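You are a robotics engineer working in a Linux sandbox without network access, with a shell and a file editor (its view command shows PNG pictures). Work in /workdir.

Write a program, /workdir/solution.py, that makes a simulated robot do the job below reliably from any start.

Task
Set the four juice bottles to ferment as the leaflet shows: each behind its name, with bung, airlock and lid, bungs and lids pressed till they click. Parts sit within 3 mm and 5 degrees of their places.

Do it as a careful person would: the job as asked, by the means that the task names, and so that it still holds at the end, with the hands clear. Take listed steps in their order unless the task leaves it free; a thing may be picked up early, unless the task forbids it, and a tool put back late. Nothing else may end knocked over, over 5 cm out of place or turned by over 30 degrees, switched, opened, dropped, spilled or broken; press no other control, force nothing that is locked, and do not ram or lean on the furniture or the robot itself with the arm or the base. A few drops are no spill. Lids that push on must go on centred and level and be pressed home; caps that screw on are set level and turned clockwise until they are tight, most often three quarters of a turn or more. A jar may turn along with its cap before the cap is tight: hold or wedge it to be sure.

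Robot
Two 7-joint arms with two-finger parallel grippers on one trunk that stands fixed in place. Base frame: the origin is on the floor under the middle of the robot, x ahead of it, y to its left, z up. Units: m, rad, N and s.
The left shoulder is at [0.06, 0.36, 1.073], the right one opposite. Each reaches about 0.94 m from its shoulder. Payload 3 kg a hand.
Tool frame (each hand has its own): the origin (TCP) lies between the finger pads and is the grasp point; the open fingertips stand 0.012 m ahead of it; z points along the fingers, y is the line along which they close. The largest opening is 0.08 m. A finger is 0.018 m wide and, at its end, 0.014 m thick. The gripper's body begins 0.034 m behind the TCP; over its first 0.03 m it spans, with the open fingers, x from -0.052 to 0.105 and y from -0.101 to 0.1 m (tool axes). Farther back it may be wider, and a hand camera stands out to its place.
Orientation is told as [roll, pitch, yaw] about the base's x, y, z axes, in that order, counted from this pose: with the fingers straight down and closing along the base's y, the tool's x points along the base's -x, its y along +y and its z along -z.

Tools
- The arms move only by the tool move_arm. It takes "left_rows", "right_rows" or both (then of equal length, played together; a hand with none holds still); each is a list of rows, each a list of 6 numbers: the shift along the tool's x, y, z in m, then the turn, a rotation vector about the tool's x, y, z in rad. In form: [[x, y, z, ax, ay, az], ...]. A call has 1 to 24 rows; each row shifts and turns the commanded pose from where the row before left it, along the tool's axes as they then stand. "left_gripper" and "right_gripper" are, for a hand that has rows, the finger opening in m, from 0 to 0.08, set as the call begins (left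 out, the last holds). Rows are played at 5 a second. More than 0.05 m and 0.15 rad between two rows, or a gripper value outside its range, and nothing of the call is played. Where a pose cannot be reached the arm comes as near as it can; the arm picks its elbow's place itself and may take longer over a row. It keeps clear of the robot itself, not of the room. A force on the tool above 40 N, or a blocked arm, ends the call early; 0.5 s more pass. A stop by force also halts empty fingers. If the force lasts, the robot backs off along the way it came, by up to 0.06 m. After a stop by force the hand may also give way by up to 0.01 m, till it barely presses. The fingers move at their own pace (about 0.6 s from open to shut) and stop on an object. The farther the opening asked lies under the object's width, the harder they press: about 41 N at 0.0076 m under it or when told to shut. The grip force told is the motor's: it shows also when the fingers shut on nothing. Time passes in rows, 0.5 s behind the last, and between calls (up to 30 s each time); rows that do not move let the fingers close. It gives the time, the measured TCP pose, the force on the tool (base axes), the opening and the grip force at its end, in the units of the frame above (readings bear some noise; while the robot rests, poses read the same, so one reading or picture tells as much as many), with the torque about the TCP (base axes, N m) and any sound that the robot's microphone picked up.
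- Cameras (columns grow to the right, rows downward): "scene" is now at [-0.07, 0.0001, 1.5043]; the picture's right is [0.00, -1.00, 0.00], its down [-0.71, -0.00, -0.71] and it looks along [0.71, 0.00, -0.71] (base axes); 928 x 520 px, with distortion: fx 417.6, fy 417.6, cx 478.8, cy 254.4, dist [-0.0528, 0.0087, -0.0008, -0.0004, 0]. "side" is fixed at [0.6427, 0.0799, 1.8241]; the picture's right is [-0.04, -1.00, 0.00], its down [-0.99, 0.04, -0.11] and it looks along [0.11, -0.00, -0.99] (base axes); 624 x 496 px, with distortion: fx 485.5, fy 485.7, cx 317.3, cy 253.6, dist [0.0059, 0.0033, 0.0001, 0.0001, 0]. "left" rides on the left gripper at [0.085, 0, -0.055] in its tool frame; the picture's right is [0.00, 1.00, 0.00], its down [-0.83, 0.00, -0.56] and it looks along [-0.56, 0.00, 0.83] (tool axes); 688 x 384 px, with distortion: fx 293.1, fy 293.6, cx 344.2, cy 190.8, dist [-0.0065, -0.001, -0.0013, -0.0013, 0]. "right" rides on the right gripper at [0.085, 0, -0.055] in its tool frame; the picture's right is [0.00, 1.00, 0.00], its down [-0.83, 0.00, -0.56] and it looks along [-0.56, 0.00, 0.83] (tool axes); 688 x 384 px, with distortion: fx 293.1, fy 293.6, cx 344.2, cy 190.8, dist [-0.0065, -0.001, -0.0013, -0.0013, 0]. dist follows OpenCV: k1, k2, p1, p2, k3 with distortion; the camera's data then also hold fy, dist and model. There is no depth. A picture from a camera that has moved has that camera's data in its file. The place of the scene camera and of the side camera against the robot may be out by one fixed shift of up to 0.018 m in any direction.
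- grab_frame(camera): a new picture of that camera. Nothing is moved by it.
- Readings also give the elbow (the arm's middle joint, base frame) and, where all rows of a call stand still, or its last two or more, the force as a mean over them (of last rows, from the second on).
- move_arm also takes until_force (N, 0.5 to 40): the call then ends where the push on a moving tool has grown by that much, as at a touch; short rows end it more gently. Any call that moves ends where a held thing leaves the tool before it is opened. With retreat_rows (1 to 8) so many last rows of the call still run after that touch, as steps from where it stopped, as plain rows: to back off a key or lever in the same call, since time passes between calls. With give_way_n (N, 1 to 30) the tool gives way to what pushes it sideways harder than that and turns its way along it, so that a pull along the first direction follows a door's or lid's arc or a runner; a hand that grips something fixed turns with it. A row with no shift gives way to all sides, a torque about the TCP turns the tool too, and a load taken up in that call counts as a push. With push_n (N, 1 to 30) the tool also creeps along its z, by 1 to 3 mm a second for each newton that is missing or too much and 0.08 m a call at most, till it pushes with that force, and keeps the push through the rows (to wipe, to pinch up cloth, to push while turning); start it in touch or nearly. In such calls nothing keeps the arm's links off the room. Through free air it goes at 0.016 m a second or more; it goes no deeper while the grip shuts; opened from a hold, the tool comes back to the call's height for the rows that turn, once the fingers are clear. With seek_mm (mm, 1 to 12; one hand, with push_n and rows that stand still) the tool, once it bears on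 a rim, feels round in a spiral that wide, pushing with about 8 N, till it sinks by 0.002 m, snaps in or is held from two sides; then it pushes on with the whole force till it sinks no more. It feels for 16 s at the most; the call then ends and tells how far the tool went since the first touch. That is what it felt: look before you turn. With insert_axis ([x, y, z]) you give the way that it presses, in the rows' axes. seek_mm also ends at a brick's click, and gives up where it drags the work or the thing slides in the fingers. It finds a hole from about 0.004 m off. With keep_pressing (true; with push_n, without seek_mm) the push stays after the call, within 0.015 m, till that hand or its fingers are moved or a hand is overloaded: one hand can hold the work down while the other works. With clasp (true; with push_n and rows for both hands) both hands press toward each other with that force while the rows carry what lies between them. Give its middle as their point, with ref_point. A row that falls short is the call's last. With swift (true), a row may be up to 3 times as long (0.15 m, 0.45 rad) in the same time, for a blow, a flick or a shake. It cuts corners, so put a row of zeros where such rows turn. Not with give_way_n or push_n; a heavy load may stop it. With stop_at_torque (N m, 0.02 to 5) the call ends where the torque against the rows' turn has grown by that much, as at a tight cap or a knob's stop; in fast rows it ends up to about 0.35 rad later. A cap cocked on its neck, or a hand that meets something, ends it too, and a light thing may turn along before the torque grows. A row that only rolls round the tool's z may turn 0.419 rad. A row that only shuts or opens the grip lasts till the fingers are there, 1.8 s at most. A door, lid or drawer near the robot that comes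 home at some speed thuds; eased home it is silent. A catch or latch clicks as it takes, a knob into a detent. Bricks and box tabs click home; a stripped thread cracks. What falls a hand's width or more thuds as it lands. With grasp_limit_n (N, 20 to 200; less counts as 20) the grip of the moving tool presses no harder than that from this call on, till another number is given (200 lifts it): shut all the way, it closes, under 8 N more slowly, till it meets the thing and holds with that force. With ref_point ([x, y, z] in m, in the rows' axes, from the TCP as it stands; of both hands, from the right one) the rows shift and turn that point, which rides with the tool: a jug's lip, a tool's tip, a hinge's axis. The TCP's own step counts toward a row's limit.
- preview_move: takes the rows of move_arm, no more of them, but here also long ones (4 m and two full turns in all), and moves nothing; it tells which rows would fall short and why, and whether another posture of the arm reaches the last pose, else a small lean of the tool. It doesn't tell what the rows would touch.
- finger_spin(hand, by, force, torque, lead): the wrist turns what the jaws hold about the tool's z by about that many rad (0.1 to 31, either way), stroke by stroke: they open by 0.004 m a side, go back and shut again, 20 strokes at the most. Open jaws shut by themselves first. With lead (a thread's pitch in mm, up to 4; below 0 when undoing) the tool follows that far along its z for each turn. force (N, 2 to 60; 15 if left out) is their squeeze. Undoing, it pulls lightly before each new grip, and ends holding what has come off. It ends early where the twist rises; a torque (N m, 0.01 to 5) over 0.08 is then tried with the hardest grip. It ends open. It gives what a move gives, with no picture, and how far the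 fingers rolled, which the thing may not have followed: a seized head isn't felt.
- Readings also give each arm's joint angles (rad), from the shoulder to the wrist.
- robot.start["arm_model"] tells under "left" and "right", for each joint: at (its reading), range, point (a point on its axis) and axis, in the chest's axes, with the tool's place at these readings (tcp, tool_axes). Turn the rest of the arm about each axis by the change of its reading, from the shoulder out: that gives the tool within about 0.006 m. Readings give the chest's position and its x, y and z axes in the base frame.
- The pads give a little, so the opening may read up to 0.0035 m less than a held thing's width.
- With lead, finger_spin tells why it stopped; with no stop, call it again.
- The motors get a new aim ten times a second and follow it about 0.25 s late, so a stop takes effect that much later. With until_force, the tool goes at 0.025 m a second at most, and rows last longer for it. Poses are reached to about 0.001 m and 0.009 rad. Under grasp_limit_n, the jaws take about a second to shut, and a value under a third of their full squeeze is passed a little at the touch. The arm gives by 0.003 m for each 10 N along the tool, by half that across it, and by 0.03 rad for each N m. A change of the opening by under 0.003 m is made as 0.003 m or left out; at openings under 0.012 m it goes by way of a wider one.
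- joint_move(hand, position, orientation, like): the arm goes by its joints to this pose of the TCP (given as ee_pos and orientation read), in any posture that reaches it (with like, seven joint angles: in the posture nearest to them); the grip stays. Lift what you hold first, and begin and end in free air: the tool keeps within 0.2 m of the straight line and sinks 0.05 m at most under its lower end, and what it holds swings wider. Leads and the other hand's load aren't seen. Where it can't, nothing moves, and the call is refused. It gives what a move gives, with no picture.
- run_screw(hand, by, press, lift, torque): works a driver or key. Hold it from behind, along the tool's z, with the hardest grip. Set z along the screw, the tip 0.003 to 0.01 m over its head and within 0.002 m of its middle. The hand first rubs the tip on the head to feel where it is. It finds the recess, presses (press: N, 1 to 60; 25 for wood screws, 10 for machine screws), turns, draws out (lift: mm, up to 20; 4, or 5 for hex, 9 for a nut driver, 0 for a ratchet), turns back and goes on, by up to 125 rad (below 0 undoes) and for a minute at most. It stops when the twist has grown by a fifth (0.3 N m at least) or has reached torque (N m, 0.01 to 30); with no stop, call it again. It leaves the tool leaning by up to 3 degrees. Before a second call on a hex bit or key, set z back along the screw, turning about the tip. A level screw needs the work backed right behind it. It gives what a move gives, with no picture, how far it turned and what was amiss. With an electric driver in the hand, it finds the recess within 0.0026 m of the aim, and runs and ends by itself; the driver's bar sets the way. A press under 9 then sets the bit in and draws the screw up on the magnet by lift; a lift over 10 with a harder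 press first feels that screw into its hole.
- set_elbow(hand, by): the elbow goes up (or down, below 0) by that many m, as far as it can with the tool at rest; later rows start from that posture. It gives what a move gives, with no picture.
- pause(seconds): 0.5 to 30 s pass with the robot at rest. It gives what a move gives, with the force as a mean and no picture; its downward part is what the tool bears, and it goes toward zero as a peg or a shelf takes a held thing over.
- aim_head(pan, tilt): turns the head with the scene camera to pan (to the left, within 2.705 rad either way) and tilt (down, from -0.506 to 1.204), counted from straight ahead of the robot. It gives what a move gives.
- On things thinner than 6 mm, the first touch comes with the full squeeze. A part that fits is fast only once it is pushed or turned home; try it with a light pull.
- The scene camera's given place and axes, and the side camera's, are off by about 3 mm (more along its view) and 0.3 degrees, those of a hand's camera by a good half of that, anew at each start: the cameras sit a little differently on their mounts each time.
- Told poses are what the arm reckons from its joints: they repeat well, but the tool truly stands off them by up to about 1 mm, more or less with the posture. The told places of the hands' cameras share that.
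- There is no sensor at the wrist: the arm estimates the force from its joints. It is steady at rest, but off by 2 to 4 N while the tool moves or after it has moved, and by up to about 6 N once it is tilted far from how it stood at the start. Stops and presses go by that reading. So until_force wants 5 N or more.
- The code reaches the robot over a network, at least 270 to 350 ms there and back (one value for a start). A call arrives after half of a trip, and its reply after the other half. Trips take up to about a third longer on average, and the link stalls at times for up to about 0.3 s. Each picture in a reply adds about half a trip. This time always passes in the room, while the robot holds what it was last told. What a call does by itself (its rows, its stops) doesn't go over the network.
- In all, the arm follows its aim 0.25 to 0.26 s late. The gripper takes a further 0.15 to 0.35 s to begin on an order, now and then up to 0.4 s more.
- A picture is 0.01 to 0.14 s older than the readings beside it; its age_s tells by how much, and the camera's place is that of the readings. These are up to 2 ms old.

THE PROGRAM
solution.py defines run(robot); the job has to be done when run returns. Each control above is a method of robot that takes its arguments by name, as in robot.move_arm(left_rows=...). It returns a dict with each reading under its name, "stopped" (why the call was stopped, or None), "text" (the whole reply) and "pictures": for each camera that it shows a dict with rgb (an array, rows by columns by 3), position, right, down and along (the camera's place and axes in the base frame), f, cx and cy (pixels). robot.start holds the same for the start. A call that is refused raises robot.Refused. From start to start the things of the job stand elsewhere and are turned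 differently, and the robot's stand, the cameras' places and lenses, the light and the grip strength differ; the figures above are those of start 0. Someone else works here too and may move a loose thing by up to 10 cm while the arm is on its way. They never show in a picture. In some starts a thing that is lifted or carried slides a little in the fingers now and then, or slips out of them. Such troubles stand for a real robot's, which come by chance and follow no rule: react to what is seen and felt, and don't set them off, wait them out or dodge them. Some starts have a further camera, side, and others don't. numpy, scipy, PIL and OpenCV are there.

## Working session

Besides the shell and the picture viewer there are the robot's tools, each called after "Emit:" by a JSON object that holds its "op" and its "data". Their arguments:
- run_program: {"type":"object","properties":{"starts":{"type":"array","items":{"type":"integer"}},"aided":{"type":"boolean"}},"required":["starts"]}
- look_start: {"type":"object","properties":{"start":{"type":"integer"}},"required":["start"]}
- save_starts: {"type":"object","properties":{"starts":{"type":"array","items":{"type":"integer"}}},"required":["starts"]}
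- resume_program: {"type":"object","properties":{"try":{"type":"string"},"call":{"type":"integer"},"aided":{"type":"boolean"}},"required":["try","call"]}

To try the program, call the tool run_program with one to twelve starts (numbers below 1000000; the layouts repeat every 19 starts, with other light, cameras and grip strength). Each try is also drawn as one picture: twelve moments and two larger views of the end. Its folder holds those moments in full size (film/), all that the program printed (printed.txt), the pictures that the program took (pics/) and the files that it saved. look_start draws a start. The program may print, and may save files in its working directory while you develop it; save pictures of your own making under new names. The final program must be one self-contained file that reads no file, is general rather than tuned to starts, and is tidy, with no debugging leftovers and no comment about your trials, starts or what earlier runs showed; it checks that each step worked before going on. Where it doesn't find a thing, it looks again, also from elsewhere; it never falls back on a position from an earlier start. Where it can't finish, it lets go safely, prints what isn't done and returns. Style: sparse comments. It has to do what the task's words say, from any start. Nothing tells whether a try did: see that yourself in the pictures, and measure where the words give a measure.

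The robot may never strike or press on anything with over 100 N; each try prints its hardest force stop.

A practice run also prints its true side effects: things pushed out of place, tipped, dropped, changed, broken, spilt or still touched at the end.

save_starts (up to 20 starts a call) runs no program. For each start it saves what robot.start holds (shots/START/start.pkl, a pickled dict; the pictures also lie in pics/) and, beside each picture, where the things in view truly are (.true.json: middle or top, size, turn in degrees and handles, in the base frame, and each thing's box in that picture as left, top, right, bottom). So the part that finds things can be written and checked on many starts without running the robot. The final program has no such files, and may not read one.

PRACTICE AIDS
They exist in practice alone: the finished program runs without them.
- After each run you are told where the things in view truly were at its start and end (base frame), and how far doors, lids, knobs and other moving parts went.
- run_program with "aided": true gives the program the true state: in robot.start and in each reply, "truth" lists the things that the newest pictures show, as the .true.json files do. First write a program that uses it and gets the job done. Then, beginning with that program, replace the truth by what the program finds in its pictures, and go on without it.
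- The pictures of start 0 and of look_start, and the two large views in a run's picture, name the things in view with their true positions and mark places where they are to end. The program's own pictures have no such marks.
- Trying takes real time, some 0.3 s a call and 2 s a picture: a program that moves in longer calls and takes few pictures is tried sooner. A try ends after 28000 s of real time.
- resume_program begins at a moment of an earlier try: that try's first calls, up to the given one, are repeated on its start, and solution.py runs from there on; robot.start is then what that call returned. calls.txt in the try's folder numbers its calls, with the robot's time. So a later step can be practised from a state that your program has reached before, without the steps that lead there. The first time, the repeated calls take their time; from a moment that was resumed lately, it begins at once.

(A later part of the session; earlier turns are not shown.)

```bash
cd /workdir; cat src/e_task.py
```

```text
# ---------------------------------------------------------------- the job

HIGH = 1.0   # the fingers pass over everything at this height, wherever it stands
NUDGES = 0.0017 * np.array([(0, 0), (1, 0), (-1, 0), (0, 1), (0, -1)])


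class Worker:
    def __init__(self, robot):
        self.arms = {hand: Arm(robot, hand) for hand in SIDES}
        self.world = World()
        self.lost = 0         # how many parts the last survey did not find
        self.job = None       # the carry under way
        self.origin = None    # the hand's pose and the hold when the part left its place

    def travel(self, arm, goal, opening=None, least=TABLE):
        body = hand_points(round(max(arm.width, opening or 0), 3))
        if arm.hold:
            body = np.vstack([body, arm.hold.points()])
        for last in (False, True):
            try:
                return arm.follow(route(Relief(self.world), arm.hand, arm.pose, goal, body, least), goal, opening)
            except Trouble:
                if last or arm.stopped:
                    raise
                arm.raise_elbow()

    def park(self, arm):
        spot = Pose(np.array([0.45, 0.52 * SIDES[arm.hand], 1.06]), 0.0, 0.0)
        if np.linalg.norm(arm.p - spot.p) > 0.01:
            self.travel(arm, spot, least=HIGH)

    def take_turn(self, hand):
        for other in self.arms.values():
            if other.hand != hand:
                self.park(other)
        return self.arms[hand]

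    def look_from(self, hand, pose):
        arm = self.take_turn(hand)
        self.travel(arm, pose, 0.08, HIGH)
        return arm.look()

    def survey(self, thorough=False):
        """Looks over the table with both hands, and from more places if something is missing."""
        world, first = self.world, max(SIDES, key=lambda hand: self.arms[hand].p[0])
        views = [self.look_from(hand, Pose(np.array([x, y * SIDES[hand], 1.05]), 0.0, np.radians(tilt)))
                 for hand in sorted(SIDES, key=lambda hand: hand != first)
                 for x, y, tilt in ((0.62, 0.08, -15), (0.72, 0.22, -25), (0.62, 0.36, -15))]
        if not thorough:
            chart(views, world)
        if thorough or not world.stand or sum(map(world.missing, LEVELS)) > self.lost:
            targets = [np.array([x, y * side, TABLE])
                       for x, y in ((0.92, 0.2), (0.75, 0.5), (0.55, 0.15)) for side in (1, -1)]
            if world.stand:
                targets += [world.stand.point(along, across, TABLE) for along in (-0.1, 0.1) for across in (-0.1, 0.1)]
            relief, offsets = Relief(world), np.array([(-back, 0, 0.38) for back in np.arange(0, 0.26, 0.05)])
            places = filter(None, (lookout(relief, target + offsets, target) for target in targets))
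            views += [self.look_from(*place) for place in sorted(places, key=lambda place: place[1].p[1])]
            chart(views, world)
        self.lost = sum(map(world.missing, LEVELS))

    def read_names(self):
        stand = self.world.stand
        facing = -1 if stand.axes[1] @ stand.centre > 0 else 1
        for shift, side in [(shift, side) for shift in (0, 0.07, -0.07) for side in (facing, -facing)]:
            eyes = [stand.point(shift + along, side * away, 1.08)
                    for away in (0.19, 0.16, 0.13, 0.11) for along in (0, 0.06, -0.06)]
            place = lookout(Relief(self.world), eyes, stand.point(0, side * (STAND_HALF[1] + 0.008), STAND_TOP))
            stand.names = place and read_plates(self.look_from(*place), self.world, side)
            if stand.names:
                return
        raise Trouble('the names on the stand could not be read')

    def face_lids(self):
        """Looks at a face of each lid that stands on its edge, to tell which side is hollow."""
        for lid in [t for t in self.world.things if t.kind is LID and t.lying and not t.faced]:
            eyes = [lid.middle + away * level_dir(lid.heading + turn) + high * UP
                    for away, high in ((0.15, 0.14), (0.19, 0.2)) for turn in np.radians([0, 180, 30, -30, 150, -150])]
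            place = lookout(Relief(self.world, [lid]), eyes, lid.middle)
            if place:
                self.sight(lid, [self.look_from(*place)], 0.012)
            lid.faced = True

    def sight(self, thing, views, reach):
        """Updates a thing's place from the newest picture, then from all; raises Trouble if it has moved."""
        before = replace(thing)
        if not confirm(thing, views[-1:], self.world, reach):
            if thing.slot is None:
                self.world.things.remove(thing)
                self.world.ghosts.append(thing)
            raise Trouble(f'the {thing.kind.name} is not where it was')
        if thing.kind is LID and thing.slot is None and len(views) == 1:
            face(thing, views[0], self.world.others(thing))
        if np.linalg.norm((thing.middle - before.middle)[:2]) > 0.6 * reach or dot(thing.axis, before.axis) < 0.97:
            raise Trouble(f'the {thing.kind.name} has moved')
        if len(views) > 1:
            confirm(thing, views, self.world, 0.002)

    def sight_stand(self, views):
        """Updates the stand's place. Its dividers look alike, so it counts as shifted only on plain evidence."""
        stand, free = self.world.stand, freedoms(XY, 0.001, [UP], 0.005)
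        near, far = (fit([stand], views, self.world.things, grid(XY, reach, 0.001), free) for reach in (0, 0.004))
        match = far if far.score > near.score + 0.06 else near
        if match.shown > 0.15:
            if match.edge < 0.3:
                raise Trouble('the stand has moved')
            stand.centre, stand.yaw = match.model.centre, match.model.yaw

    def grasp(self, arm, job):
        world, thing, grip = self.world, job.thing, job.grip
        planned, relief = replace(thing), stack_relief(world, thing.slot, thing)
        self.travel(arm, grasp_view(relief, arm.hand, thing, grip.pose, grip.opening), grip.opening)
        views = [arm.look()]
        self.sight(thing, views, 0.012)
        audit(views[0], world)
        clear = max(thing.corners()[:, 2].max() + 0.008 + tip_drop(grip.pose.tilt) - grip.pose.p[2], 0.01) * UP
        arm.descend(carried_along(grip.pose, planned, thing).moved(clear))
        self.sight(thing, views + [arm.look()], 0.008)
        pose = carried_along(grip.pose, planned, thing)
        arm.trim(pose.moved(clear))
        if arm.feel(pose, 7):
            if arm.p[2] > pose.p[2] + 0.006:
                raise Trouble('the fingers met something')
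            arm.move(arm.pose.moved(0.001 * UP))
        arm.close(thing.kind.squeeze)
        slack = 0.011 if thing.kind is BUNG or job.slot is None else 0.004
        if not max(grip.width - slack, 0.007) < arm.width < grip.width + slack:
            raise Trouble(f'the {thing.kind.name} was missed')
        arm.hold = hold_at(thing, arm.p, arm.axes)
        self.origin = Pose(arm.p, pose.heading, pose.tilt), replace(arm.hold)
        world.things.remove(thing)

    def check_hold(self, arm):
        """A picture in which the held part has been measured."""
        view = arm.look()
        inspect(view, arm.hold, self.origin[1])
        return view

    def insert(self, arm, job):
        """Brings the held part over its seat, measures both and lowers it in."""
        world, hold, slot, kind = self.world, arm.hold, job.slot, job.thing.kind
        arm.move(arm.pose.moved(0.05 * UP), 0.02)
        view = self.check_hold(arm)
        if np.linalg.norm(hold.base - self.origin[1].base) > (0.012 if kind in (BOTTLE, AIRLOCK) else 0.006):
            raise Trouble(f'the {kind.name} has slid in the fingers')
        audit(view, world)
        for nudges in (NUDGES[:1], NUDGES, 2 * NUDGES):
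            relief, seat = stack_relief(world, slot), world.seat(slot, kind)
            cost, goal = best_goal(relief, arm.hand, hold, seat)
            if not np.isfinite(cost):
                raise Trouble('the place cannot be reached')
            hover = seat_view(relief, arm.hand, hold, goal, seat)
            self.travel(arm, stand_view(world, arm.hand, hold, hover, view) if kind is BOTTLE else hover)
            views = [self.check_hold(arm)]
            self.sight_seat(slot, kind, views)
            audit(views[0], world)
            if abs(hold.tilt - goal.tilt) > 0.1:
                continue
            clear = (kind.mouth - kind.seat + (0.012 if kind is BOTTLE else 0.008)) * UP
            arm.descend(hold.pose(world.seat(slot, kind), goal.heading).moved(clear))
            self.sight_seat(slot, kind, views + [self.check_hold(arm)])
            goal = hold.pose(world.seat(slot, kind), goal.heading)
            if self.lower(arm, goal, clear, nudges, 0.004 if job.final or not kind.clicks else -0.002):
                return
        raise Trouble(f'the {kind.name} did not go in')

    def sight_seat(self, slot, kind, views):
        if kind is BOTTLE:
            self.sight_stand(views)
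        else:
            self.sight(self.world.under(slot, kind), views, 0.01)

    def lower(self, arm, goal, clear, nudges, beyond):
        """Lowers the part by feel, trying again a little to each side if it is held up."""
        arm.clicked, kind = False, arm.hold.thing.kind
        for ahead, across in nudges:
            aim = goal.moved(ahead * level_dir(goal.heading) + across * goal.axes[:, 1])
            arm.trim(aim.moved(clear))
            arm.feel(aim.moved(-beyond * UP), 8, 0.02 if kind is BUNG else 0.012)
            if arm.p[2] - goal.p[2] < min((kind.mouth - kind.seat) / 2, 0.011):
                return True
            arm.move(aim.moved(clear), 0.01)
        return False

    def press(self, arm):
        """Pushes down by steps until the click, then takes the push off again."""
        start = arm.pose
        arm.play(still(2), 0.0, grasp_limit_n=45)
        rest = arm.force[2]
        for depth in np.arange(0.010, 0.032, 0.004):
            if arm.clicked or arm.force[2] - rest > 31 or arm.force[2] > 33:
                break
            arm.play(arm.rows(start.moved(-depth * UP), 0.002) + still(2))
        arm.move(start.moved((arm.p[2] - start.p[2]) * UP), 0.004)

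    def release(self, arm, opening):
        """Opens the fingers and rises to where the part can be seen."""
        thing, rest = arm.hold.thing, arm.hold.placed(arm.p, arm.axes)
        thing.base, thing.axis = rest.base, rest.axis if rest.lying else UP * np.sign(rest.axis[2])
        self.world.things.append(thing)
        arm.open(opening)
        view = grasp_view(stack_relief(self.world, thing.slot, thing), arm.hand, thing, arm.pose, opening, 0.06)
        arm.play(arm.rows(arm.pose.moved(0.06 * UP), 0.03) + arm.rows(view) + still(2))

    def finish(self, arm, job):
        """Presses the seated part home if it is one that clicks, lets go and checks how it sits."""
        world, thing, kind = self.world, job.thing, job.thing.kind
        thing.tried = thing.tried if thing.slot == job.slot else ()
        thing.slot, thing.passing, self.origin = job.slot, not job.final, None
        if job.final and kind.clicks:
            thing.presses += 1
            self.press(arm)
        self.release(arm, opening_for(kind))
        self.sight(thing, [arm.look()], 0.012)
        fast = arm.clicked or thing.presses > 1 if kind.clicks else job.final
        thing.home = fast and (world.sits_well(thing) or (kind.clicks and arm.clicked) or len(thing.tried) > 1)

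    def set_down(self, arm, job):
        thing = job.thing
        self.travel(arm, job.goal.moved(0.025 * UP))
        arm.feel(job.goal.moved(-0.002 * UP), 6, 0.012)
        thing.tried = ()
        self.release(arm, job.grip.opening)
        self.sight(thing, [arm.look()], 0.016)

    def carry(self, job):
        arm, thing = self.take_turn(job.hand), job.thing
        self.job = job
        thing.tried += (job.grip.pose.heading,)
        self.grasp(arm, job)
        arm.clicked = False
        if job.slot is None:
            self.set_down(arm, job)
        else:
            if not (thing.kind.clicks and thing.slot == job.slot and self.world.sits_well(thing)):
                self.insert(arm, job)
            self.finish(arm, job)
        self.job = None

    def let_go(self):
        """Ends a carry that went wrong: a held part goes back to where it was, and the hand rises clear."""
        if self.job:
            arm, opening = self.arms[self.job.hand], self.job.grip.opening
            if arm.hold and self.origin:
                (pose, first), hold, self.origin = self.origin, arm.hold, None
                tilt = pose.tilt + hold.tilt - first.tilt
                p = pose.p + pose.axes @ first.base - tool_axes(pose.heading, tilt) @ hold.base
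                goal, clear = Pose(p, pose.heading, tilt), 0.045 * UP
                self.travel(arm, goal.moved(clear))
                if not self.lower(arm, goal, clear, NUDGES, 0.002):
                    arm.feel(goal, 8)
            if arm.hold:
                arm.feel(arm.pose.moved((TABLE - arm.hold.placed(arm.p, arm.axes).bottom) * UP), 8)
                self.release(arm, opening)
            elif arm.width > 0.007:
                arm.open(max(opening, arm.width))
            self.job = None

    def next_job(self, searches):
        """The next carry of the lowest unfinished level; levels that were searched for in vain are passed over."""
        world = self.world
        if not world.stand:
            return None, BOTTLE
        for kind in LEVELS:
            if not all(world.done(slot, kind) for slot in range(4)):
                if kind is BOTTLE and not world.stand.names:
                    self.read_names()
                if kind is LID:
                    self.face_lids()
                job = Planner(world, kind).next_job()
                if job or searches[kind] < 2:
                    return job, kind
        return None, None

    def work(self):
        searches, troubles, stale, fresh = dict.fromkeys(LEVELS, 0), 0, True, False
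        for _ in range(90):
            try:
                self.let_go()
                if stale:
                    self.survey()
                    stale, fresh = False, True
                job, kind = self.next_job(searches)
                if job:
                    fresh = False
                    self.carry(job)
                elif kind and searches[kind] < 2:
                    searches[kind] += 1
                    self.world.forget(kind)
                    self.survey(thorough=True)
                elif fresh:
                    return
                else:
                    stale = True
            except Exception as trouble:
                print('Looking again:', trouble)
                stale, troubles = True, troubles + 1
                if troubles > 25:
                    return

    def stop(self):
        for step in [self.let_go] * 2 + [lambda arm=arm: self.park(arm) for arm in self.arms.values()]:
            try:
                step()
            except Exception as trouble:
                print('While clearing the hands:', trouble)
        names = getattr(self.world.stand, 'names', None) or ('first', 'second', 'third', 'fourth')
        left = [f'{names[slot]} {kind.name}' for kind in LEVELS for slot in range(4) if not self.world.done(slot, kind)]
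        print('Not done: ' + ', '.join(left) if left else 'All four bottles are set to ferment.')


def carried_along(pose, before, after):
    """The pose moved as a thing has moved."""
    turn = after.heading - before.heading
    offset = Rotation.from_rotvec(turn * UP).apply(pose.p - before.middle)
    return Pose(after.middle + offset, pose.heading + turn, pose.tilt)


def run(robot):
    worker = Worker(robot)
    worker.work()
    worker.stop()
```

```bash
cd /workdir; cat src/c_plan.py
```

```text
# ---------------------------------------------------------------- planning

UPPER_ARM, FOREARM, MAX_SPAN = 0.3266, 0.3928, 0.704
ARM_RADIUS = 0.056
HEADINGS = np.radians(np.arange(-180, 180, 10.0))


def box_points(xs, ys, zs, step=0.011):
    ticks = [np.linspace(a, b, int(np.ceil((b - a) / step)) + 1) for a, b in (xs, ys, zs)]
    points = np.stack(np.meshgrid(*ticks, indexing='ij'), -1)
    shell = np.ones(points.shape[:3], bool)
    shell[1:-1, 1:-1, :-1] = False
    return points[shell]


@lru_cache(maxsize=64)
def hand_points(opening):
    fingers = [(x, side * (opening / 2 + share * np.interp(-z, (-.012, .034), (.014, .026))), z)
               for x in (-.009, 0, .009) for side in (-1, 1) for share in (0, .5, 1)
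               for z in np.linspace(.012, -.034, 7)]
    camera = box_points((.03, .105), (-.022, .022), (-.08, -.04))
    camera[:, 2] = np.minimum(camera[:, 2], .046 - camera[:, 0])
    turn = np.linspace(0, 2 * np.pi, 20, endpoint=False)
    flange = [(.052 * np.cos(a), .052 * np.sin(a), z) for a in turn for z in (-.1, -.13, -.16, -.2, -.245, -.29)]
    return np.vstack([fingers, camera, flange,
                      box_points((-.021, .021), (-.103, .103), (-.05, -.034)),
                      box_points((-.032, .032), (-.103, .103), (-.09, -.065), 0.016),
                      box_points((-.052, -.02), (-.02, .02), (-.09, -.043))])


def shoulder(hand):
    return np.array([0.06, 0.36 * SIDES[hand], 1.073])


def posture(hand, p, axes):
    """Wrist place, its distance from the shoulder, wrist bend, forearm roll and hand roll, elbow up."""
    origin, z = shoulder(hand), axes[..., 2]
    back = unit(origin - p)
    for _ in range(5):
        back = unit(back - dot(back, z)[..., None] * z)
        wrist = p - 0.207 * z + 0.088 * back
        span = np.linalg.norm(wrist - origin, axis=-1)
        out = unit((wrist - origin) * (1, 1, 0))
        cosine = np.clip((span ** 2 + FOREARM ** 2 - UPPER_ARM ** 2) / (2 * span * FOREARM), -1, 1)
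        pitch = (np.arcsin((wrist - origin)[..., 2] / span) - np.arccos(cosine) - 0.211)[..., None]
        forearm = np.cos(pitch) * out + np.sin(pitch) * UP
        offset, back = back, -forearm
    bend = np.arccos(np.clip(dot(forearm, z), -1, 1))
    twist = np.arctan2(dot(z, np.cross(UP, out)), dot(z, np.sin(pitch) * out - np.cos(pitch) * UP))
    roll = SIDES[hand] * np.arctan2(dot(np.cross(axes[..., 0], offset), z), dot(offset, axes[..., 0]))
    return wrist, span, bend, twist, (roll + 1.25 * np.pi) % (2 * np.pi) - 1.25 * np.pi


def elbow_at(hand, wrist, swing=0.0):
    """The elbow's place when it is swung by this angle from its highest."""
    way, span = unit(wrist - shoulder(hand)), np.linalg.norm(wrist - shoulder(hand), axis=-1, keepdims=True)
    along = np.minimum((span ** 2 + UPPER_ARM ** 2 - FOREARM ** 2) / (2 * span), UPPER_ARM)
    side = unit(np.cross(UP, way))
    off = np.cos(swing) * np.cross(way, side) + np.sin(swing) * side
    return shoulder(hand) + along * way + np.sqrt(UPPER_ARM ** 2 - along ** 2) * off


def arm_points(hand, p, axes, swing):
    """Centres of balls that enclose the wrist and the forearm while the elbow swings up to this far."""
    wrist, points = posture(hand, p, axes)[0], []
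    for angle in (-swing, 0, swing):
        back = unit(elbow_at(hand, wrist, angle) - wrist)
        side = unit(np.cross(axes[..., 2], back))
        points += [wrist + length * back + off * side
                   for length, half in ((0, .045), (.08, .035), (.16, .015), (.24, .015)) for off in (-half, half)]
    return np.stack(points, -2)


def strain(hand, p, axes):
    """How awkward a pose is for the arm; infinite where it is out of reach."""
    _, span, bend, twist, roll = posture(hand, p, axes)
    cost = (np.maximum(span - 0.67, 0) / 0.025) ** 2 + (np.maximum(0.7 - bend, 0) / 0.25) ** 2
    cost += 0.1 * roll ** 2 + 0.3 * twist ** 2
    fine = (span < MAX_SPAN) & (bend > 0.3) & (np.abs(twist) < 2.3) & (np.abs(roll + np.pi / 4) < 2.72)
    return np.where(fine, cost, np.inf)


def unwound(hand, p, heading):
    """The value of a heading that lies within the wrist's turning range."""
    reach = p - shoulder(hand)
    middle = np.arctan2(reach[1], reach[0]) - SIDES[hand] * np.pi / 4
    return middle + (heading - middle + np.pi) % (2 * np.pi) - np.pi


class Relief:
    """Height map of everything on the table."""

    def __init__(self, world, without=()):
        self.top = np.full(MAP_SHAPE, TABLE, np.float32) if world.clutter is None else world.clutter.copy()
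        self.grown = {}
        if world.stand:
            cv2.fillConvexPoly(self.top, cells(world.stand.corners()[:4])[:, ::-1].astype(np.int32), STAND_TOP)
        for thing in world.things:
            if thing not in without:
                self.add(thing)

    def add(self, thing):
        low, high = cells(thing.middle - 0.1), cells(thing.middle + 0.1)
        x, y = (np.mgrid[low[0]:high[0], low[1]:high[1]].T * CELL + CORNER).T
        patch = self.top[low[0]:high[0], low[1]:high[1]]
        for h in np.linspace(0, thing.kind.height, 20):
            c, r = thing.at(h), thing.kind.radius(h)
            inside = np.hypot(x - c[0], y - c[1]) < r
            patch[inside] = np.maximum(patch[inside], c[2] + r * np.hypot(*thing.axis[:2]))

    def height(self, points, margin):
        if margin not in self.grown:
            self.grown[margin] = cv2.dilate(self.top, disc(round(margin / CELL)))
        index = cells(points)
        return self.grown[margin][index[..., 0], index[..., 1]]

    def gap(self, hand, p, axes, body, margin, swing=0.7):
        """Free height under the arm, the hand and its load, with everything widened by margin."""
        points, balls = p[..., None, :] + body @ np.swapaxes(axes, -1, -2), arm_points(hand, p, axes, swing)
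        under_arm = (balls[..., 2] - self.height(balls, ARM_RADIUS)).min(-1) - ARM_RADIUS - margin / 2
        return np.minimum((points[..., 2] - self.height(points, margin)).min(-1), under_arm)

    def crowding(self, hand, p, axes, body):
        cost = np.where(self.gap(hand, p, axes, body, 0.002) < 0.001, np.inf, 0)
        for margin, weight in ((0.004, 6), (0.008, 2), (0.014, 0.5)) if np.isfinite(cost).any() else ():
            cost += weight * (self.gap(hand, p, axes, body, margin) < 0.001)
        return cost

    def hidden(self, pose, target):
        share = np.linspace(0.08, 1, 24)[:, None]
        ray = target + share * (pose.p + pose.axes @ CAMERA - target)[..., None, :]
        return (ray[..., 2] < self.height(ray, 0.008)).any(-1)


def stack_relief(world, slot, thing=None):
    """The relief without this thing and without what stands in this slot."""
    return Relief(world, [t for t in world.things if t is thing or (slot is not None and t.slot == slot)])


def opening_for(kind):
    return kind.width + (0.022 if kind is BOTTLE else 0.014)


def lowest(tilt):
    """Height of the TCP over the table when the hand touches it."""
    return -(hand_points(0.03) @ tool_axes(0, tilt)[2]).min()


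def viewpoint(relief, hand, pose, body, target, rise, angle):
    """A pose above this one, moved where there is room so that the target lies at this angle from the fingers."""
    ahead, above = level_dir(pose.heading), pose.moved(rise * UP)
    eye = above.p + pose.axes @ CAMERA
    shift = dot(target - eye, ahead) - (eye - target)[..., 2] * np.tan(min(angle + pose.tilt, 1.2))
    shift = np.clip(shift, -0.035, 0.035)[..., None] * ahead
    free = relief.gap(hand, above.p + shift, pose.axes, body, 0.008) > 0.005
    return above.moved(shift * (free & np.isfinite(strain(hand, above.p + shift, pose.axes)))[..., None])


def grasp_view(relief, hand, thing, grasp, opening, rise=0.075):
    return viewpoint(relief, hand, grasp, hand_points(opening), thing.at(0.6 * thing.kind.height), rise, 0.55)


def seat_view(relief, hand, hold, goal, seat):
    kind = hold.thing.kind
    depth, body = kind.mouth - kind.seat, np.vstack([hand_points(kind.width), hold.points()])
    if kind is BOTTLE:
        return goal.moved((depth + 0.025) * UP)
    return viewpoint(relief, hand, goal, body, seat + depth * UP, depth + 0.04, 0.35)


def stand_view(world, hand, hold, hover, view):
    """A pose beside this one from which the held bottle hides little of the stand."""
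    relief, body = Relief(world), np.vstack([hand_points(BOTTLE.width), hold.points()])

    def worth(pose):
        trial = copy(view).put(pose.p, pose.axes, hold)
        shown = trial.sees(world.stand.outline(trial.eye)[0], world.things).mean()
        free = relief.gap(hand, pose.p, pose.axes, body, 0.016) > 0.012 and np.isfinite(strain(hand, pose.p, pose.axes))
        return min(shown, 0.45) - 0.5 * np.linalg.norm(pose.p - hover.p) + free
    return max((hover.moved(shift) for shift in grid(XY, 0.09, 0.03)), key=worth)


@dataclass
class Grip:
    """One grasp, or with arrays a family of them."""
    pose: Pose
    width: float
    opening: float
    cost: float = 0.0


def with_openings(pose, width, opening, cost=0.0):
    return [Grip(pose, width, opening, cost), Grip(pose, width, width + 0.008, cost + 3)]


def standing_grips(thing, tilt):
    """Grasps round a part that stands on one of its ends."""
    kind = thing.kind
    height = min((kind.grip if thing.upright else 0.002) + tip_drop(tilt), 0.058 if kind is AIRLOCK else 1)
    corner = 0.0
    if thing.inverted:
        height, corner = max(height, lowest(tilt) + 0.0015), 0.005 * (abs(tilt) > 0.55) * np.sign(tilt)
    foot = thing.base if thing.upright else thing.at(kind.height)
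    pose = Pose(foot + height * UP - corner * level_dir(HEADINGS), HEADINGS, tilt)
    return with_openings(pose, kind.width, opening_for(kind))


def righting_grips(thing, upright_tilt):
    """Grasps of a lying part that leave it upright at this tilt of the hand."""
    kind, tilt = thing.kind, upright_tilt - np.pi / 2 + np.arcsin(thing.axis[2])
    places = (.058, .064, .069) if kind is AIRLOCK else (kind.grip + tip_drop(upright_tilt),)
    along, depth = np.array([(a, d) for a in places for d in (.011, .008, .005)]).T
    p = thing.at(along[:, None]) + (tip_drop(tilt) - depth)[:, None] * unit(UP - thing.axis[2] * thing.axis)
    cost = (300 if kind is AIRLOCK else 900) * (.011 - depth) + 150 * (along - along.min())
    return with_openings(Pose(p, np.full(len(p), thing.heading), tilt), kind.width, opening_for(kind), cost)


def lying_grips(thing, tilt):
    """Grasps that lift a lying part as it is: across it, askew or end to end."""
    kind, grips = thing.kind, []
    places = {AIRLOCK: (.05, .04, .06, .032, .068), BUNG: (.019,), LID: (.0065,)}[kind]
    along, depth, side = np.array([(a, d, s) for a in places for d in (.010, .005) for s in (0, np.pi)]).T
    p = thing.at(along[:, None]) + (tip_drop(tilt) - depth)[:, None] * UP
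    for skew in np.radians([0, 15, -15, 30, -30]):
        opening = round((kind.width + 0.018 * abs(np.sin(skew))) / np.cos(skew) + 0.012, 3)
        cost = 100 * np.abs(along - places[0]) + 200 * (.010 - depth) + 10 * skew ** 2
        grips.append(Grip(Pose(p, thing.heading + side + skew, tilt), kind.width, opening, cost))
    low, depth = (0.022, -0.0065) if kind is AIRLOCK else (0, 0.006)
    p = thing.at((low + kind.height) / 2) + (tip_drop(tilt) - depth) * UP
    pose = Pose(np.array([p, p]), thing.heading + np.array([1, -1]) * np.pi / 2, tilt)
    return grips + [Grip(pose, kind.height - low, kind.height - low + 0.014, 4.0)]


def best_grip(relief, hand, thing, families):
    best = None
    for family in families:
        pose = family.pose
        repeats = sum(np.cos(pose.heading - heading) > 0.9 for heading in thing.tried)
        cost = family.cost + strain(hand, pose.p, pose.axes) + 3 * repeats
        if cost.min() < cost_of(best):
            cost += relief.crowding(hand, pose.p, pose.axes, hand_points(family.opening))
        if cost.min() < cost_of(best):
            view = grasp_view(relief, hand, thing, pose, family.opening)
            cost += 0.3 * strain(hand, view.p, view.axes) + 3 * relief.hidden(view, thing.middle)
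            i = np.argmin(cost)
            if cost[i] < cost_of(best):
                best = replace(family, pose=Pose(pose.p[i], pose.heading[i], pose.tilt), cost=cost[i])
    return best


def best_goal(relief, hand, hold, seat):
    """The cheapest pose that puts the held part on its seat, and its cost."""
    kind, goal = hold.thing.kind, hold.pose(seat, HEADINGS)
    cost = strain(hand, goal.p, goal.axes)
    if np.isfinite(cost).any():
        view = seat_view(relief, hand, hold, goal, seat)
        cost += relief.crowding(hand, goal.p, goal.axes, hand_points(opening_for(kind)))
        cost += 0.3 * strain(hand, view.p, view.axes) + 1.5 * relief.hidden(view, seat + (kind.mouth - kind.seat) * UP)
    i = np.argmin(cost)
    return cost[i], Pose(goal.p[i], HEADINGS[i], hold.tilt)


def cost_of(choice):
    return choice.cost if choice else np.inf


def open_spots(world, relief):
    """Places on the bare table with room around them, and how cramped each is."""
    room = cv2.distanceTransform(np.uint8((world.bare > 0) & (relief.top < TABLE + 0.001)), cv2.DIST_L2, 5) * CELL
    index = np.argwhere(room[::18, ::18] > 0.035) * 18
    spots = np.column_stack([index * CELL + CORNER, np.full(len(index), TABLE)])
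    return spots, 60 * np.maximum(0.07 - room[tuple(index.T)], 0) + 2 * (relief.height(spots, 0.1) > STAND_TOP)


@dataclass
class Job:
    cost: float
    hand: str
    thing: Thing
    grip: Grip
    goal: Pose
    slot: int = None     # None: the part is set down on the table
    final: bool = True


class Planner:
    """Chooses the next part to carry, the hand, the grasp and the slot."""

    def __init__(self, world, kind):
        self.world, self.kind = world, kind
        self.grips, self.goals, self.reliefs = {}, {}, {}
        self.free = [s for s in range(4) if not world.stacked(s, kind)
                     and (kind is BOTTLE or getattr(world.under(s, kind), 'home', False))]

    def relief(self, slot, thing):
        if (slot, thing) not in self.reliefs:
            self.reliefs[slot, thing] = stack_relief(self.world, slot, thing)
        return self.reliefs[slot, thing]

    def fits(self, thing, slot):
        return self.kind is not BOTTLE or thing.juice == self.world.stand.names[slot]

    def grip(self, hand, thing, tilt, source):
        if (hand, thing, tilt) not in self.grips:
            families = (standing_grips if thing.upright else righting_grips)(thing, np.radians(tilt))
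            self.grips[hand, thing, tilt] = best_grip(self.relief(thing.slot, source), hand, thing, families)
        return self.grips[hand, thing, tilt]

    def goal(self, hand, hold, slot, source):
        source = source if source.slot is not None else None
        key = hand, slot, source, round(hold.tilt, 2), tuple(hold.base.round(3))
        if key not in self.goals:
            self.goals[key] = best_goal(self.relief(slot, source), hand, hold, self.world.seat(slot, self.kind))
        return self.goals[key]

    def direct(self, thing, slot, source=None):
        """The best single carry to a slot. The thing may be imagined; source is then the real part."""
        best, source = None, source or thing
        tilts = (0, -10, 10, -20, 20, -30, 30) if thing.upright else (45, 40, 50, 35, 55, 60, 65) if thing.lying else ()
        for hand in SIDES:
            for tilt in tilts:
                cost = len(thing.tried) + (0.002 * tilt ** 2 + 0.02 * max(tilt, 0) if thing.upright else 0)
                grip = self.grip(hand, thing, tilt, source) if cost < cost_of(best) else None
                if cost + cost_of(grip) < cost_of(best):
                    goal_cost, goal = self.goal(hand, hold_at(thing, grip.pose.p, grip.pose.axes), slot, source)
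                    if cost + grip.cost + goal_cost < cost_of(best):
                        best = Job(cost + grip.cost + goal_cost, hand, thing, grip, goal, slot)
        return best

    def relay(self, thing, slot, via):
        """First leg of a carry that no single arm can make: the part rests in another slot between."""
        first = self.direct(thing, via)
        second = first and self.direct(Thing(self.kind, self.world.seat(via, self.kind), slot=via), slot, thing)
        return second and replace(first, cost=first.cost + second.cost + 8, final=False)

    def set_downs(self, thing, turn, tilts):
        """Ways to move a part to an open spot while the hand's tilt changes by turn, cheapest first."""
        relief, jobs = self.relief(None, thing), []
        spots, cramp = open_spots(self.world, relief)
        spot, heading = (a.ravel() for a in np.meshgrid(range(len(spots)), HEADINGS[::3]))
        for hand in SIDES if len(spots) else ():
            families = [(lying_grips if thing.lying else standing_grips)(thing, tilt) for tilt in np.radians(tilts)]
            grips = [best_grip(relief, hand, thing, family) for family in families]
            grip = min(grips, key=lambda grip: cost_of(grip) + (0 if turn or not grip else 5 * grip.pose.tilt ** 2))
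            if grip:
                hold, tilt = hold_at(thing, grip.pose.p, grip.pose.axes), grip.pose.tilt + turn
                rest, axes = hold.placed(np.zeros(3), tool_axes(0, tilt)), tool_axes(heading, tilt)
                p = spots[spot] - axes @ (rest.middle @ tool_axes(0, tilt)) + (rest.middle[2] - rest.bottom) * UP
                cost = grip.cost + cramp[spot] + strain(hand, p, axes) + 5 * np.linalg.norm(p - grip.pose.p, axis=1)
                for i in np.argsort(cost)[:min(250, np.isfinite(cost).sum())]:
                    total = cost[i] + relief.crowding(hand, p[i], axes[i], hand_points(grip.opening))
                    jobs.append(Job(total, hand, thing, grip, Pose(p[i], heading[i], tilt)))
        return sorted((job for job in jobs if np.isfinite(job.cost)), key=cost_of)

    def rehandle(self, thing):
        """First leg for a part that cannot be carried home as it lies: it is set down in a better pose."""
        shifts = (0, 15, -15, 30, -30)
        jobs = self.set_downs(thing, 0, shifts) if not thing.inverted else sorted(
            self.set_downs(thing, np.pi / 2, (-55, -57)) + self.set_downs(thing, -np.pi / 2, (32, 34)), key=cost_of)
        best = None
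        for job in jobs[:120]:
            if job.cost + 9 < cost_of(best):
                rest = hold_at(thing, job.grip.pose.p, job.grip.pose.axes).placed(job.goal.p, job.goal.axes)
                rest.tried = ()
                slots = [slot for slot in self.free if self.fits(thing, slot)]
                onward = min((cost_of(self.direct(rest, slot, thing)) for slot in slots), default=np.inf)
                cost = job.cost + 6 + (min(onward, 30) if thing.inverted else onward)
                best = replace(job, cost=cost) if cost < cost_of(best) else best
        if thing.inverted and cost_of(best) > 45:
            moves = self.set_downs(thing, 0, shifts)
            best = next((job for job in moves if np.linalg.norm(job.goal.p - job.grip.pose.p) > 0.04), best)
        return best

    def next_job(self):
        parts = [t for t in self.world.things if t.kind is self.kind and not t.home and len(t.tried) < 6]
        seated = [t for t in parts if t.slot is not None and self.fits(t, t.slot)]
        redo = [job for job in (self.direct(t, t.slot) for t in seated) if job]
        choices = [job for job in redo if not job.thing.passing]
        for thing in parts if self.free and not choices else ():
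            if not thing.upright and thing.slot is None:
                job = min((self.direct(thing, slot) for slot in self.free), key=cost_of)
                job = job if cost_of(job) < 12 else min(job, self.rehandle(thing), key=cost_of)
                choices += [job] if job else []
        if choices:
            return min(choices, key=cost_of)
        for slot in self.free:
            fitting = [t for t in parts if self.fits(t, slot) and t.upright]
            jobs = [job for job in (self.direct(t, slot) for t in fitting) if job]
            if min(map(cost_of, jobs), default=np.inf) > 10:
                relays = (self.relay(t, slot, via) for t in fitting if t.slot is None
                          for via in self.free if via != slot)
                jobs += [job for job in relays if job]
            if jobs:
                choices.append(min(jobs, key=lambda job: job.cost - 20 * (job.thing.slot is not None)))
        urgent = [job for job in choices if job.thing.slot is not None] or [job for job in choices if not job.final]
        if choices or redo:
            return max(urgent or choices or redo, key=cost_of)
        movable = [t for t in parts if t.upright and t.slot is None and t.kind is not AIRLOCK]
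        return min((self.rehandle(t) for t in movable), key=cost_of, default=None)


def lookout(relief, eyes, target):
    """The hand and pose that put a camera at one of these places with the target well in view."""
    tilts = np.radians([10, 0, -10, -20, -30])
    heading, tilt, index = (a.ravel() for a in np.meshgrid(HEADINGS, tilts, range(len(eyes))))
    axes, eye = tool_axes(heading, tilt), np.asarray(eyes)[index]
    p, way = eye - axes @ CAMERA, np.einsum('ni,nij->nj', unit(target - eye), axes)
    cost = 25 * ((np.arctan2(-way[:, 0], way[:, 2]) - 0.5) ** 2 + 0.5 * way[:, 1] ** 2) + 0.3 * index
    cost += 20 * relief.hidden(Pose(p, heading, tilt), target)
    choices = [(total, hand, i) for hand in SIDES for i, total in enumerate(cost + strain(hand, p, axes))]
    for total, hand, i in sorted(choices):
        if total < np.inf and relief.gap(hand, p[i], axes[i], hand_points(0.08), 0.016) > 0.016:
            return hand, Pose(p[i], heading[i], tilt[i])
    return None


def route(relief, hand, start, goal, body, least=TABLE):
    """Waypoints from start to goal: straight up, across as low as is safe, straight down."""
    turn = unwound(hand, start.p, start.heading), unwound(hand, goal.p, goal.heading)
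    angle = max(abs(turn[1] - turn[0]), abs(goal.tilt - start.tilt))
    steps = max(np.linalg.norm(goal.p - start.p) / 0.012, angle / 0.07)
    share = np.linspace(0, 1, int(steps) + 3)
    heading, tilt = turn[0] + share * (turn[1] - turn[0]), start.tilt + share * (goal.tilt - start.tilt)
    axes = tool_axes(heading, tilt)
    p = start.p + share[:, None] * (goal.p - start.p)
    for _ in range(6):
        floor = np.maximum(p[:, 2] - relief.gap(hand, p, axes, body, 0.016, swing=1.6) + 0.016, least)
        floor[[0, -1]] = np.maximum(floor[[0, -1]], (start.p[2], goal.p[2]))
        p[:, 2] = upper_hull(floor)
        excess = np.maximum(posture(hand, p, axes)[1] - MAX_SPAN, 0)
        if excess[1:-1].max() < 0.001:
            break
        p[1:-1] += unit((shoulder(hand) - p) * (1, 1, 0))[1:-1] * (1.2 * excess[1:-1, None])
    for i, end in ((0, start), (-1, goal)):
        while p[i, 2] > end.p[2] and posture(hand, p[i], axes[i])[1] > MAX_SPAN + 0.005:
            p[i, 2] = max(p[i, 2] - 0.01, end.p[2])
    return [Pose(*values) for values in zip(p, heading, tilt)]


def upper_hull(values):
    def slope(a, b):
        return (values[b] - values[a]) / (b - a)
    kept = []
    for i in range(len(values)):
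        while len(kept) > 1 and slope(kept[-2], kept[-1]) <= slope(kept[-2], i):
            kept.pop()
        kept.append(i)
    return np.interp(np.arange(len(values)), kept, values[kept])
```

```bash
cd /workdir; cat dev/core.py; cat dev/lg.py; cat dev/t_hold.py; ls runs/015_start205 | head; grep -n "" runs/015_start205/calls.txt | sed -n 105,120p | cut -c1-220
```

```text
import sys,time; sys.path.insert(0,'/workdir/dev')
for f_ in ('a_base','b_vision','b2_chart','c_plan'): exec(compile(open(f'/workdir/src/{f_}.py').read(),f_,'exec'))
from data import load,picture,montage,lab
import json,glob,pickle,types
np.set_printoptions(precision=2,suppress=True,linewidth=220)
RUNS=['008_start13','009_start31','009_start45','009_start57','009_start87']
def kind_of(n): return BOTTLE if 'bottle' in n else LID if 'lid' in n else BUNG if 'bung' in n else AIRLOCK
KIND={k.name:k for k in LEVELS+(SOCKET,)}
def from_truth(truth):
    out=[];stand=None
    for t in truth:
        if 'stand' in t['name']: stand=Stand(np.array(t['centre'][:2]),np.radians(t['yaw'])); continue
        k=kind_of(t['name']); c=np.array(t['centre']); a=UP.copy() if t['tilt']<45 else level_dir(np.radians(t['yaw']+90))
        th=Thing(k,c-a*k.height/2,a,t['name'].split()[0] if k is BOTTLE else None); th.tilt=t['tilt']; out.append(th)
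    return out,stand
def arm_of(e): return types.SimpleNamespace(p=e['p'],axes=e['axes'],width=e['width'],hand=e['hand'])
def unplain(d): return Thing(KIND[d['kind']],d['base'].copy(),d['axis'].copy(),d['juice'],d['slot'],d['home'])
class Run:
    def __init__(s,run):
        s.name=run; s.L,G=load(run); s.G=[e for e in G if e.get('hand')]; s.cams={}
        for e in s.G:
            if e['hand'] not in s.cams:
                c=s.cams[e['hand']]=Camera(picture(e),arm_of(e)); c.calibrate(s.view(e)); assert c.calibrated
    def view(s,e,hold=None):
        v=View(picture(e),s.cams[e['hand']],arm_of(e),hold); v.e=e; return v
def draw(v,models,solids=(),Z=1,im=None,col=(0,0,255)):
    if im is None:
        p=picture(v.e); K=np.array([[p['f'],0,p['cx']-.5],[0,p['fy'],p['cy']-.5],[0,0,1]])
        im=cv2.resize(cv2.undistort(p['rgb'][...,::-1].copy(),K,np.array(p['dist'],float)),None,fx=Z,fy=Z,interpolation=cv2.INTER_CUBIC)
    for m in models:
        for _,P,n,l,_ in sightings(m,[v],[s for s in solids if s is not m]):
            for q in (v.project(P)+.5)*Z-.5: cv2.circle(im,(int(round(q[0])),int(round(q[1]))),1 if Z>1.2 else 0,col,-1)
    return im
import pickle,sys,numpy as np,glob
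np.set_printoptions(precision=4,suppress=True,linewidth=220)
d=glob.glob(f'/workdir/runs/{sys.argv[1]}*')[0]; L=pickle.load(open(d+'/log.pkl','rb')); a,b=map(int,sys.argv[2:4])
for e in L:
    if a<=e['n']<=b:
        r=e['reply']; A=e['args']
        if e['call']=='grab_frame':
            s=''
            if 'thing' in e and 'truth' in r:
                k=e['thing']['kind']; c=[t for t in r['truth'] if (k in t['name'].split()[-1])]
                if c: t=min(c,key=lambda t:np.linalg.norm(t['centre']-e['p'])); s=(t['centre'],t['tilt'],t['yaw'])
            print(e['n'],'   pic',e.get('tag'),s); continue
        h='left' if 'left_rows' in A or A.get('hand')=='left' else 'right'
        print(e['n'],r['clock'],A,r[h+'_ee_pos'],'F',r.get(h+'_mean force') or r[h+'_ft_force'],'w',r[h+'_grip_width'],r[h+'_finger_force'],r.get('heard') or '',(r['stopped'] or '')[:70])
exec(open('/workdir/dev/core.py').read())
res={}; sl={}
rng=np.random.default_rng(0)
for run in sys.argv[1:]:
    R=Run(run)
    for e in R.G:
        if not e.get('hold'): continue
        k=KIND[e['hold'][0]['kind']]; T,_=from_truth(e['reply']['truth'])
        mid=e['p']+e['axes']@(e['hold'][1]+e['hold'][2]*k.height/2)
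        t=min((t for t in T if t.kind is k),key=lambda t:np.linalg.norm(t.middle-mid),default=None)
        if t is None or np.linalg.norm(t.middle-mid)>.03 or 3<t.tilt<88 or t.tilt>92: continue
        if t.lying and dot(t.axis,e['axes']@e['hold'][2])<0: t=t.flipped()
        t.juice=e['hold'][0]['juice']
        h0=hold_at(t,e['p'],e['axes']); v=R.view(e); h=replace(h0); inspect(v,h,replace(h))
        d=1000*(h.base-h0.base); res.setdefault(k.name,[]).append([*d,np.degrees(h.tilt-h0.tilt),search(v.load[0],[copy(v).put(v.p,v.axes,None)],[]).edge])
        if np.linalg.norm(d)>2.6: print(run,e['n'],k.name,d,np.degrees(h.tilt-h0.tilt),res[k.name][-1][-1],round(np.degrees(h0.tilt)))
        if e['n']%3==0:
            s=rng.uniform(.002,.008); h=replace(h0,base=h0.base+s*(UP@e['axes'])); inspect(v,h,replace(h))
            sl.setdefault(k.name,[]).append([1000*s,*(1000*(h.base-h0.base)@e['axes'].T)])
for k,a in res.items():
    a=np.array(a); print(k,len(a),'mean',a.mean(0),'sd',a.std(0),'min edge',a[:,4].min())
    b=np.array(sl[k]); bad=np.linalg.norm(b[:,1:],axis=1)>2.5; print('    slides missed',bad.sum(),'of',len(b),b[bad].round(1).tolist()[:6])
calls.txt
film
film.png
log.pkl
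notes.txt
pics
printed.txt
solution.py
105:105 223.6 s move_arm
106:106 228.6 s move_arm
107:107 228.9 s grab_frame
108:108 230.5 s move_arm
109:109 234.1 s move_arm
110:110 234.4 s grab_frame
111:111 235.9 s move_arm
112:112 238.2 s move_arm
113:113 239.8 s move_arm
114:114 244.3 s move_arm
115:115 244.7 s grab_frame
116:116 247.3 s move_arm
117:117 247.6 s grab_frame
118:118 250.2 s move_arm
119:119 250.7 s grab_frame
120:120 253.6 s move_arm
```

```bash
cd /workdir; cat src/z_log.py; grep -n -B8 -A6 "blocked" runs/015_start205/notes.txt | cut -c1-220
```

```text
import pickle, time, traceback, sys
np.set_printoptions(precision=1, suppress=True, linewidth=200)
LOG, NOTES, STATE = [], [], {'n': 0, 'clock': 0, 'truth': None, 'worker': None}


def note(*a):
    NOTES.append(' '.join(['[%d %.0fs]' % (STATE['n'], STATE['clock'])] + [str(x) for x in a]))


class Spy:
    def __init__(s, robot):
        s._r = robot; s.start = robot.start; s.Refused = robot.Refused

    def __getattr__(s, name):
        f = getattr(s._r, name)

        def call(**k):
            STATE['n'] += 1
            r = f(**k)
            STATE['clock'] = r.get('clock', STATE['clock'])
            if name == 'grab_frame':
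                STATE['truth'] = r.get('truth')
            if r.get('stopped') and 'as much as' not in r['stopped'] or 'out of reach' in r['text']:
                note('!!', name, r['stopped'], 'short' * ('out of reach' in r['text']), [(r[h + '_ee_pos'], r[h + '_joint angles']) for h in SIDES if h + '_rows' in k])
            if r.get('heard'):
                note('heard', r['heard'])
            LOG.append(dict(n=STATE['n'], call=name, args={a: (len(b) if 'rows' in a else b) for a, b in k.items()},
                            reply={a: b for a, b in r.items() if a not in ('pictures', 'text')}))
            return r
        return call


def plain(t):
    return dict(kind=t.kind.name, base=t.base.copy(), axis=t.axis.copy(), juice=t.juice, slot=t.slot, home=t.home)


def off_truth(t):
    if not STATE['truth']:
        return ''
    name = 'stand' if isinstance(t, Stand) else t.kind.name
    c = [u for u in STATE['truth'] if u['name'].endswith(name)]
    u = min(c, key=lambda u: np.linalg.norm(u['centre'] - t.middle), default=None)
    if u is None or np.linalg.norm(u['centre'] - t.middle) > .03:
        return 'err ?'
    return 'err %s tilt %s' % (1000 * (t.middle - u['centre']), u.get('tilt'))


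def wrap(owner, name):
    def deco(new):
        old = owner[name] if isinstance(owner, dict) else getattr(owner, name)
        f = lambda *a, **k: new(old, *a, **k)
        owner.__setitem__(name, f) if isinstance(owner, dict) else setattr(owner, name, f)
    return deco


@wrap(Arm, 'look')
def _(old, arm):
    view = old(arm)
    w, h = STATE['worker'].world, arm.hold
    LOG[-1].update(tag=sys._getframe(2).f_code.co_name, hand=arm.hand, p=arm.p, axes=arm.axes, width=arm.width, cal=arm.camera.calibrated,
                   things=[plain(t) for t in w.things], stand=w.stand and (w.stand.centre.copy(), w.stand.yaw, w.stand.names),
                   hold=h and (plain(h.thing), h.base.copy(), h.axis.copy(), h.squash))
    return view


@wrap(globals(), 'refit')
def _(old, *a):
    STATE['match'] = old(*a)
    return STATE['match']


@wrap(globals(), 'confirm')
def _(old, thing, views, world, reach):
    before = thing.middle
    ok = old(thing, views, world, reach)
    m = STATE['match']
    if len(views) < 3 or not ok:
        note('  see' if ok else '  GONE', thing.kind.name, thing.slot, len(views), 'e%.2f f%.2f s%.1f' % (m.edge, m.fill, m.shown), 'moved', 1000 * (thing.middle - before),
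             'dz %.1f' % (1000 * (m.model.middle - thing.middle)[2]), 'tilt %.0f' % np.degrees(np.arccos(min(1, thing.axis[2]))), off_truth(thing))
    return ok


@wrap(globals(), 'inspect')
def _(old, view, hold, first):
    base, tilt = hold.base, hold.tilt
    old(view, hold, first)
    m = search(view.load[0], [copy(view).put(view.p, view.axes, None)], [])
    d = 1000 * (hold.base - base)
    note('  SLID' if np.linalg.norm(d) > 2.5 else '  hold', hold.thing.kind.name, 'e%.2f' % m.edge, d, 'pitch %.1f' % np.degrees(hold.tilt - tilt), 'w', view.width, off_truth(view.load[0]))


@wrap(globals(), 'chart')
def _(old, views, world):
    t0 = time.time()
    old(views, world)
    note('CHART', len(views), '%.0fs' % (time.time() - t0), 'stand', world.stand and (1000 * world.stand.centre, round(np.degrees(world.stand.yaw), 1)), 'missing', [world.missing(k) for k in LEVELS],
         'stacked', sum(t.slot is not None for t in world.things), [(t.kind.name, 1000 * t.middle, 10 * t.axis) for t in world.things if not t.upright])
    LOG[-1].setdefault('charts', []).append(dict(things=[plain(t) for t in world.things], clutter=np.uint8(np.clip((world.clutter - TABLE) * 500, 0, 255))[::2, ::2], bare=np.uint8(world.bare)[::2, ::2]))


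@wrap(Worker, 'sight_stand')
def _(old, s, views):
    st = s.world.stand
    c = st.centre
    m = search(st, views, s.world.things)
    try:
        old(s, views)
    finally:
        note('  stand e%.2f s%.2f' % (m.edge, m.shown), 1000 * (st.centre - c), off_truth(st))


@wrap(Worker, 'read_names')
def _(old, s):
    old(s)
    note('NAMES', s.world.stand.names, [(t.juice, 1000 * t.base[:2]) for t in s.world.things if t.kind is BOTTLE])


@wrap(Worker, 'carry')
def _(old, s, j):
    note('JOB', j.thing.kind.name, j.hand, j.slot, j.final, 'cost %.1f' % j.cost, 1000 * j.grip.pose.p, 'tilt %.0f %.0f' % (np.degrees(j.grip.pose.tilt), np.degrees(j.goal.tilt)),
         'head %.0f %.0f' % (np.degrees(j.grip.pose.heading), np.degrees(j.goal.heading)), 'open', j.grip.opening)
    try:
        old(s, j)
    except Trouble as t:
        note('TROUBLE', t)
        raise
    if j.slot is not None and j.final and not j.thing.home:
        note('NOT HOME', 1000 * (j.thing.base - s.world.seat(j.slot, j.thing.kind)))


@wrap(Worker, 'lower')
def _(old, s, arm, goal, *a):
    n = STATE['n']
    ok = old(s, arm, goal, *a)
    note('  lower' if ok and STATE['n'] - n < 4 else '  BLOCKED', ok, STATE['n'] - n, 'left %.1f' % (1000 * (arm.p[2] - goal.p[2])), 'F', arm.force)
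    return ok


@wrap(Worker, 'press')
def _(old, s, arm):
    n = len(LOG)
    old(s, arm)
    note('  press' if arm.clicked else '  SILENT', [round((e['reply'].get(arm.hand + '_mean force') or e['reply'][arm.hand + '_ft_force'])[2]) for e in LOG[n:]])


for name_ in ('let_go', 'survey', 'next_job', 'carry', 'park'):
    @wrap(Worker, name_)
    def _(old, *a, **k):
        try:
            return old(*a, **k)
        except Trouble:
            raise
        except Exception:
            note('BUG', traceback.format_exc())
            print(NOTES[-1])
            raise


def run(robot):
    t0 = time.time()
    try:
        worker = STATE['worker'] = Worker(Spy(robot))
        try:
            worker.work()
        finally:
            worker.stop()
    except Exception:
        print(traceback.format_exc())
    note('end, real %.0f s' % (time.time() - t0))
    pickle.dump(LOG, open('log.pkl', 'wb'))
    open('notes.txt', 'w').write('\n'.join(NOTES) + '\n')
    print(NOTES[-1])
43-[98 205s]   hold bottle e0.43 [-0. -0. -0.] pitch -0.0 w 0.0296 err [-0.4  0.2 -0.7] tilt 0
44-[98 205s]   stand e0.49 s0.96 [0.  0.1] err [-0.7  0.1  0.5] tilt 0
45-[100 211s]   lower True 2 left -0.4 F [ 3.8 -0.2 -2.4]
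46-[103 215s]   see bottle 0 1 e0.45 f0.96 s0.8 moved [0.4 0.7 0.4] dz -0.2 tilt 0 err [-0.4  0.2 -0. ] tilt 0
47-[103 215s] JOB bung right 3 True cost 2.7 [ 836.4 -266.6  756.9] tilt 20 20 head -50 20 open 0.044
48-[107 229s]   see bung None 1 e0.70 f0.98 s1.0 moved [-2.3 -0.8  0. ] dz -0.4 tilt 0 err [ 0.  -1.4  0. ] tilt 0
49-[110 234s]   see bung None 1 e0.81 f0.40 s0.0 moved [0. 0. 0.] dz -0.1 tilt 0 err [ 0.  -1.4  0. ] tilt 0
50-[110 234s]   see bung None 2 e0.71 f0.98 s1.0 moved [ 0. -0.  0.] dz -0.5 tilt 0 err [ 0.1 -1.5  0. ] tilt 0
51:[112 238s] !! move_arm stopped in row 7 (right hand): the arm was blocked; the commanded pose is now the measured one  [([0.8343, -0.2672, 0.7592], [0.206, 1.101, -0.07, 1.206, -0.382, 0.693, 1.33])]
52:[112 238s] TROUBLE stopped in row 7 (right hand): the arm was blocked; the commanded pose is now the measured one
53-[126 264s] CHART 6 5s stand (array([ 751. , -115.6]), np.float64(20.2)) missing [0, 0, 0, 0] stacked 4 []
54-[126 264s] JOB bung right 3 True cost 3.0 [ 646.4 -269.9  756.9] tilt -20 -20 head -40 -170 open 0.044
55-[129 278s]   see bung None 1 e0.70 f0.98 s1.0 moved [-0.9 -0.5  0. ] dz -0.1 tilt 0 err [ 0.5 -1.4  0. ] tilt 0
56-[132 283s]   see bung None 1 e0.64 f0.98 s1.0 moved [0.2 0.1 0. ] dz -0.7 tilt 0 err [ 0.7 -1.3  0. ] tilt 0
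57-[132 283s]   see bung None 2 e0.65 f0.99 s2.0 moved [-0.1  0.   0. ] dz -0.5 tilt 0 err [ 0.6 -1.3  0. ] tilt 0
58-[137 293s]   hold bung e0.50 [-0.2 -0.   0.6] pitch 0.0 w 0.0239 err [ 0.3 -0.7 -0.9] tilt 0
```

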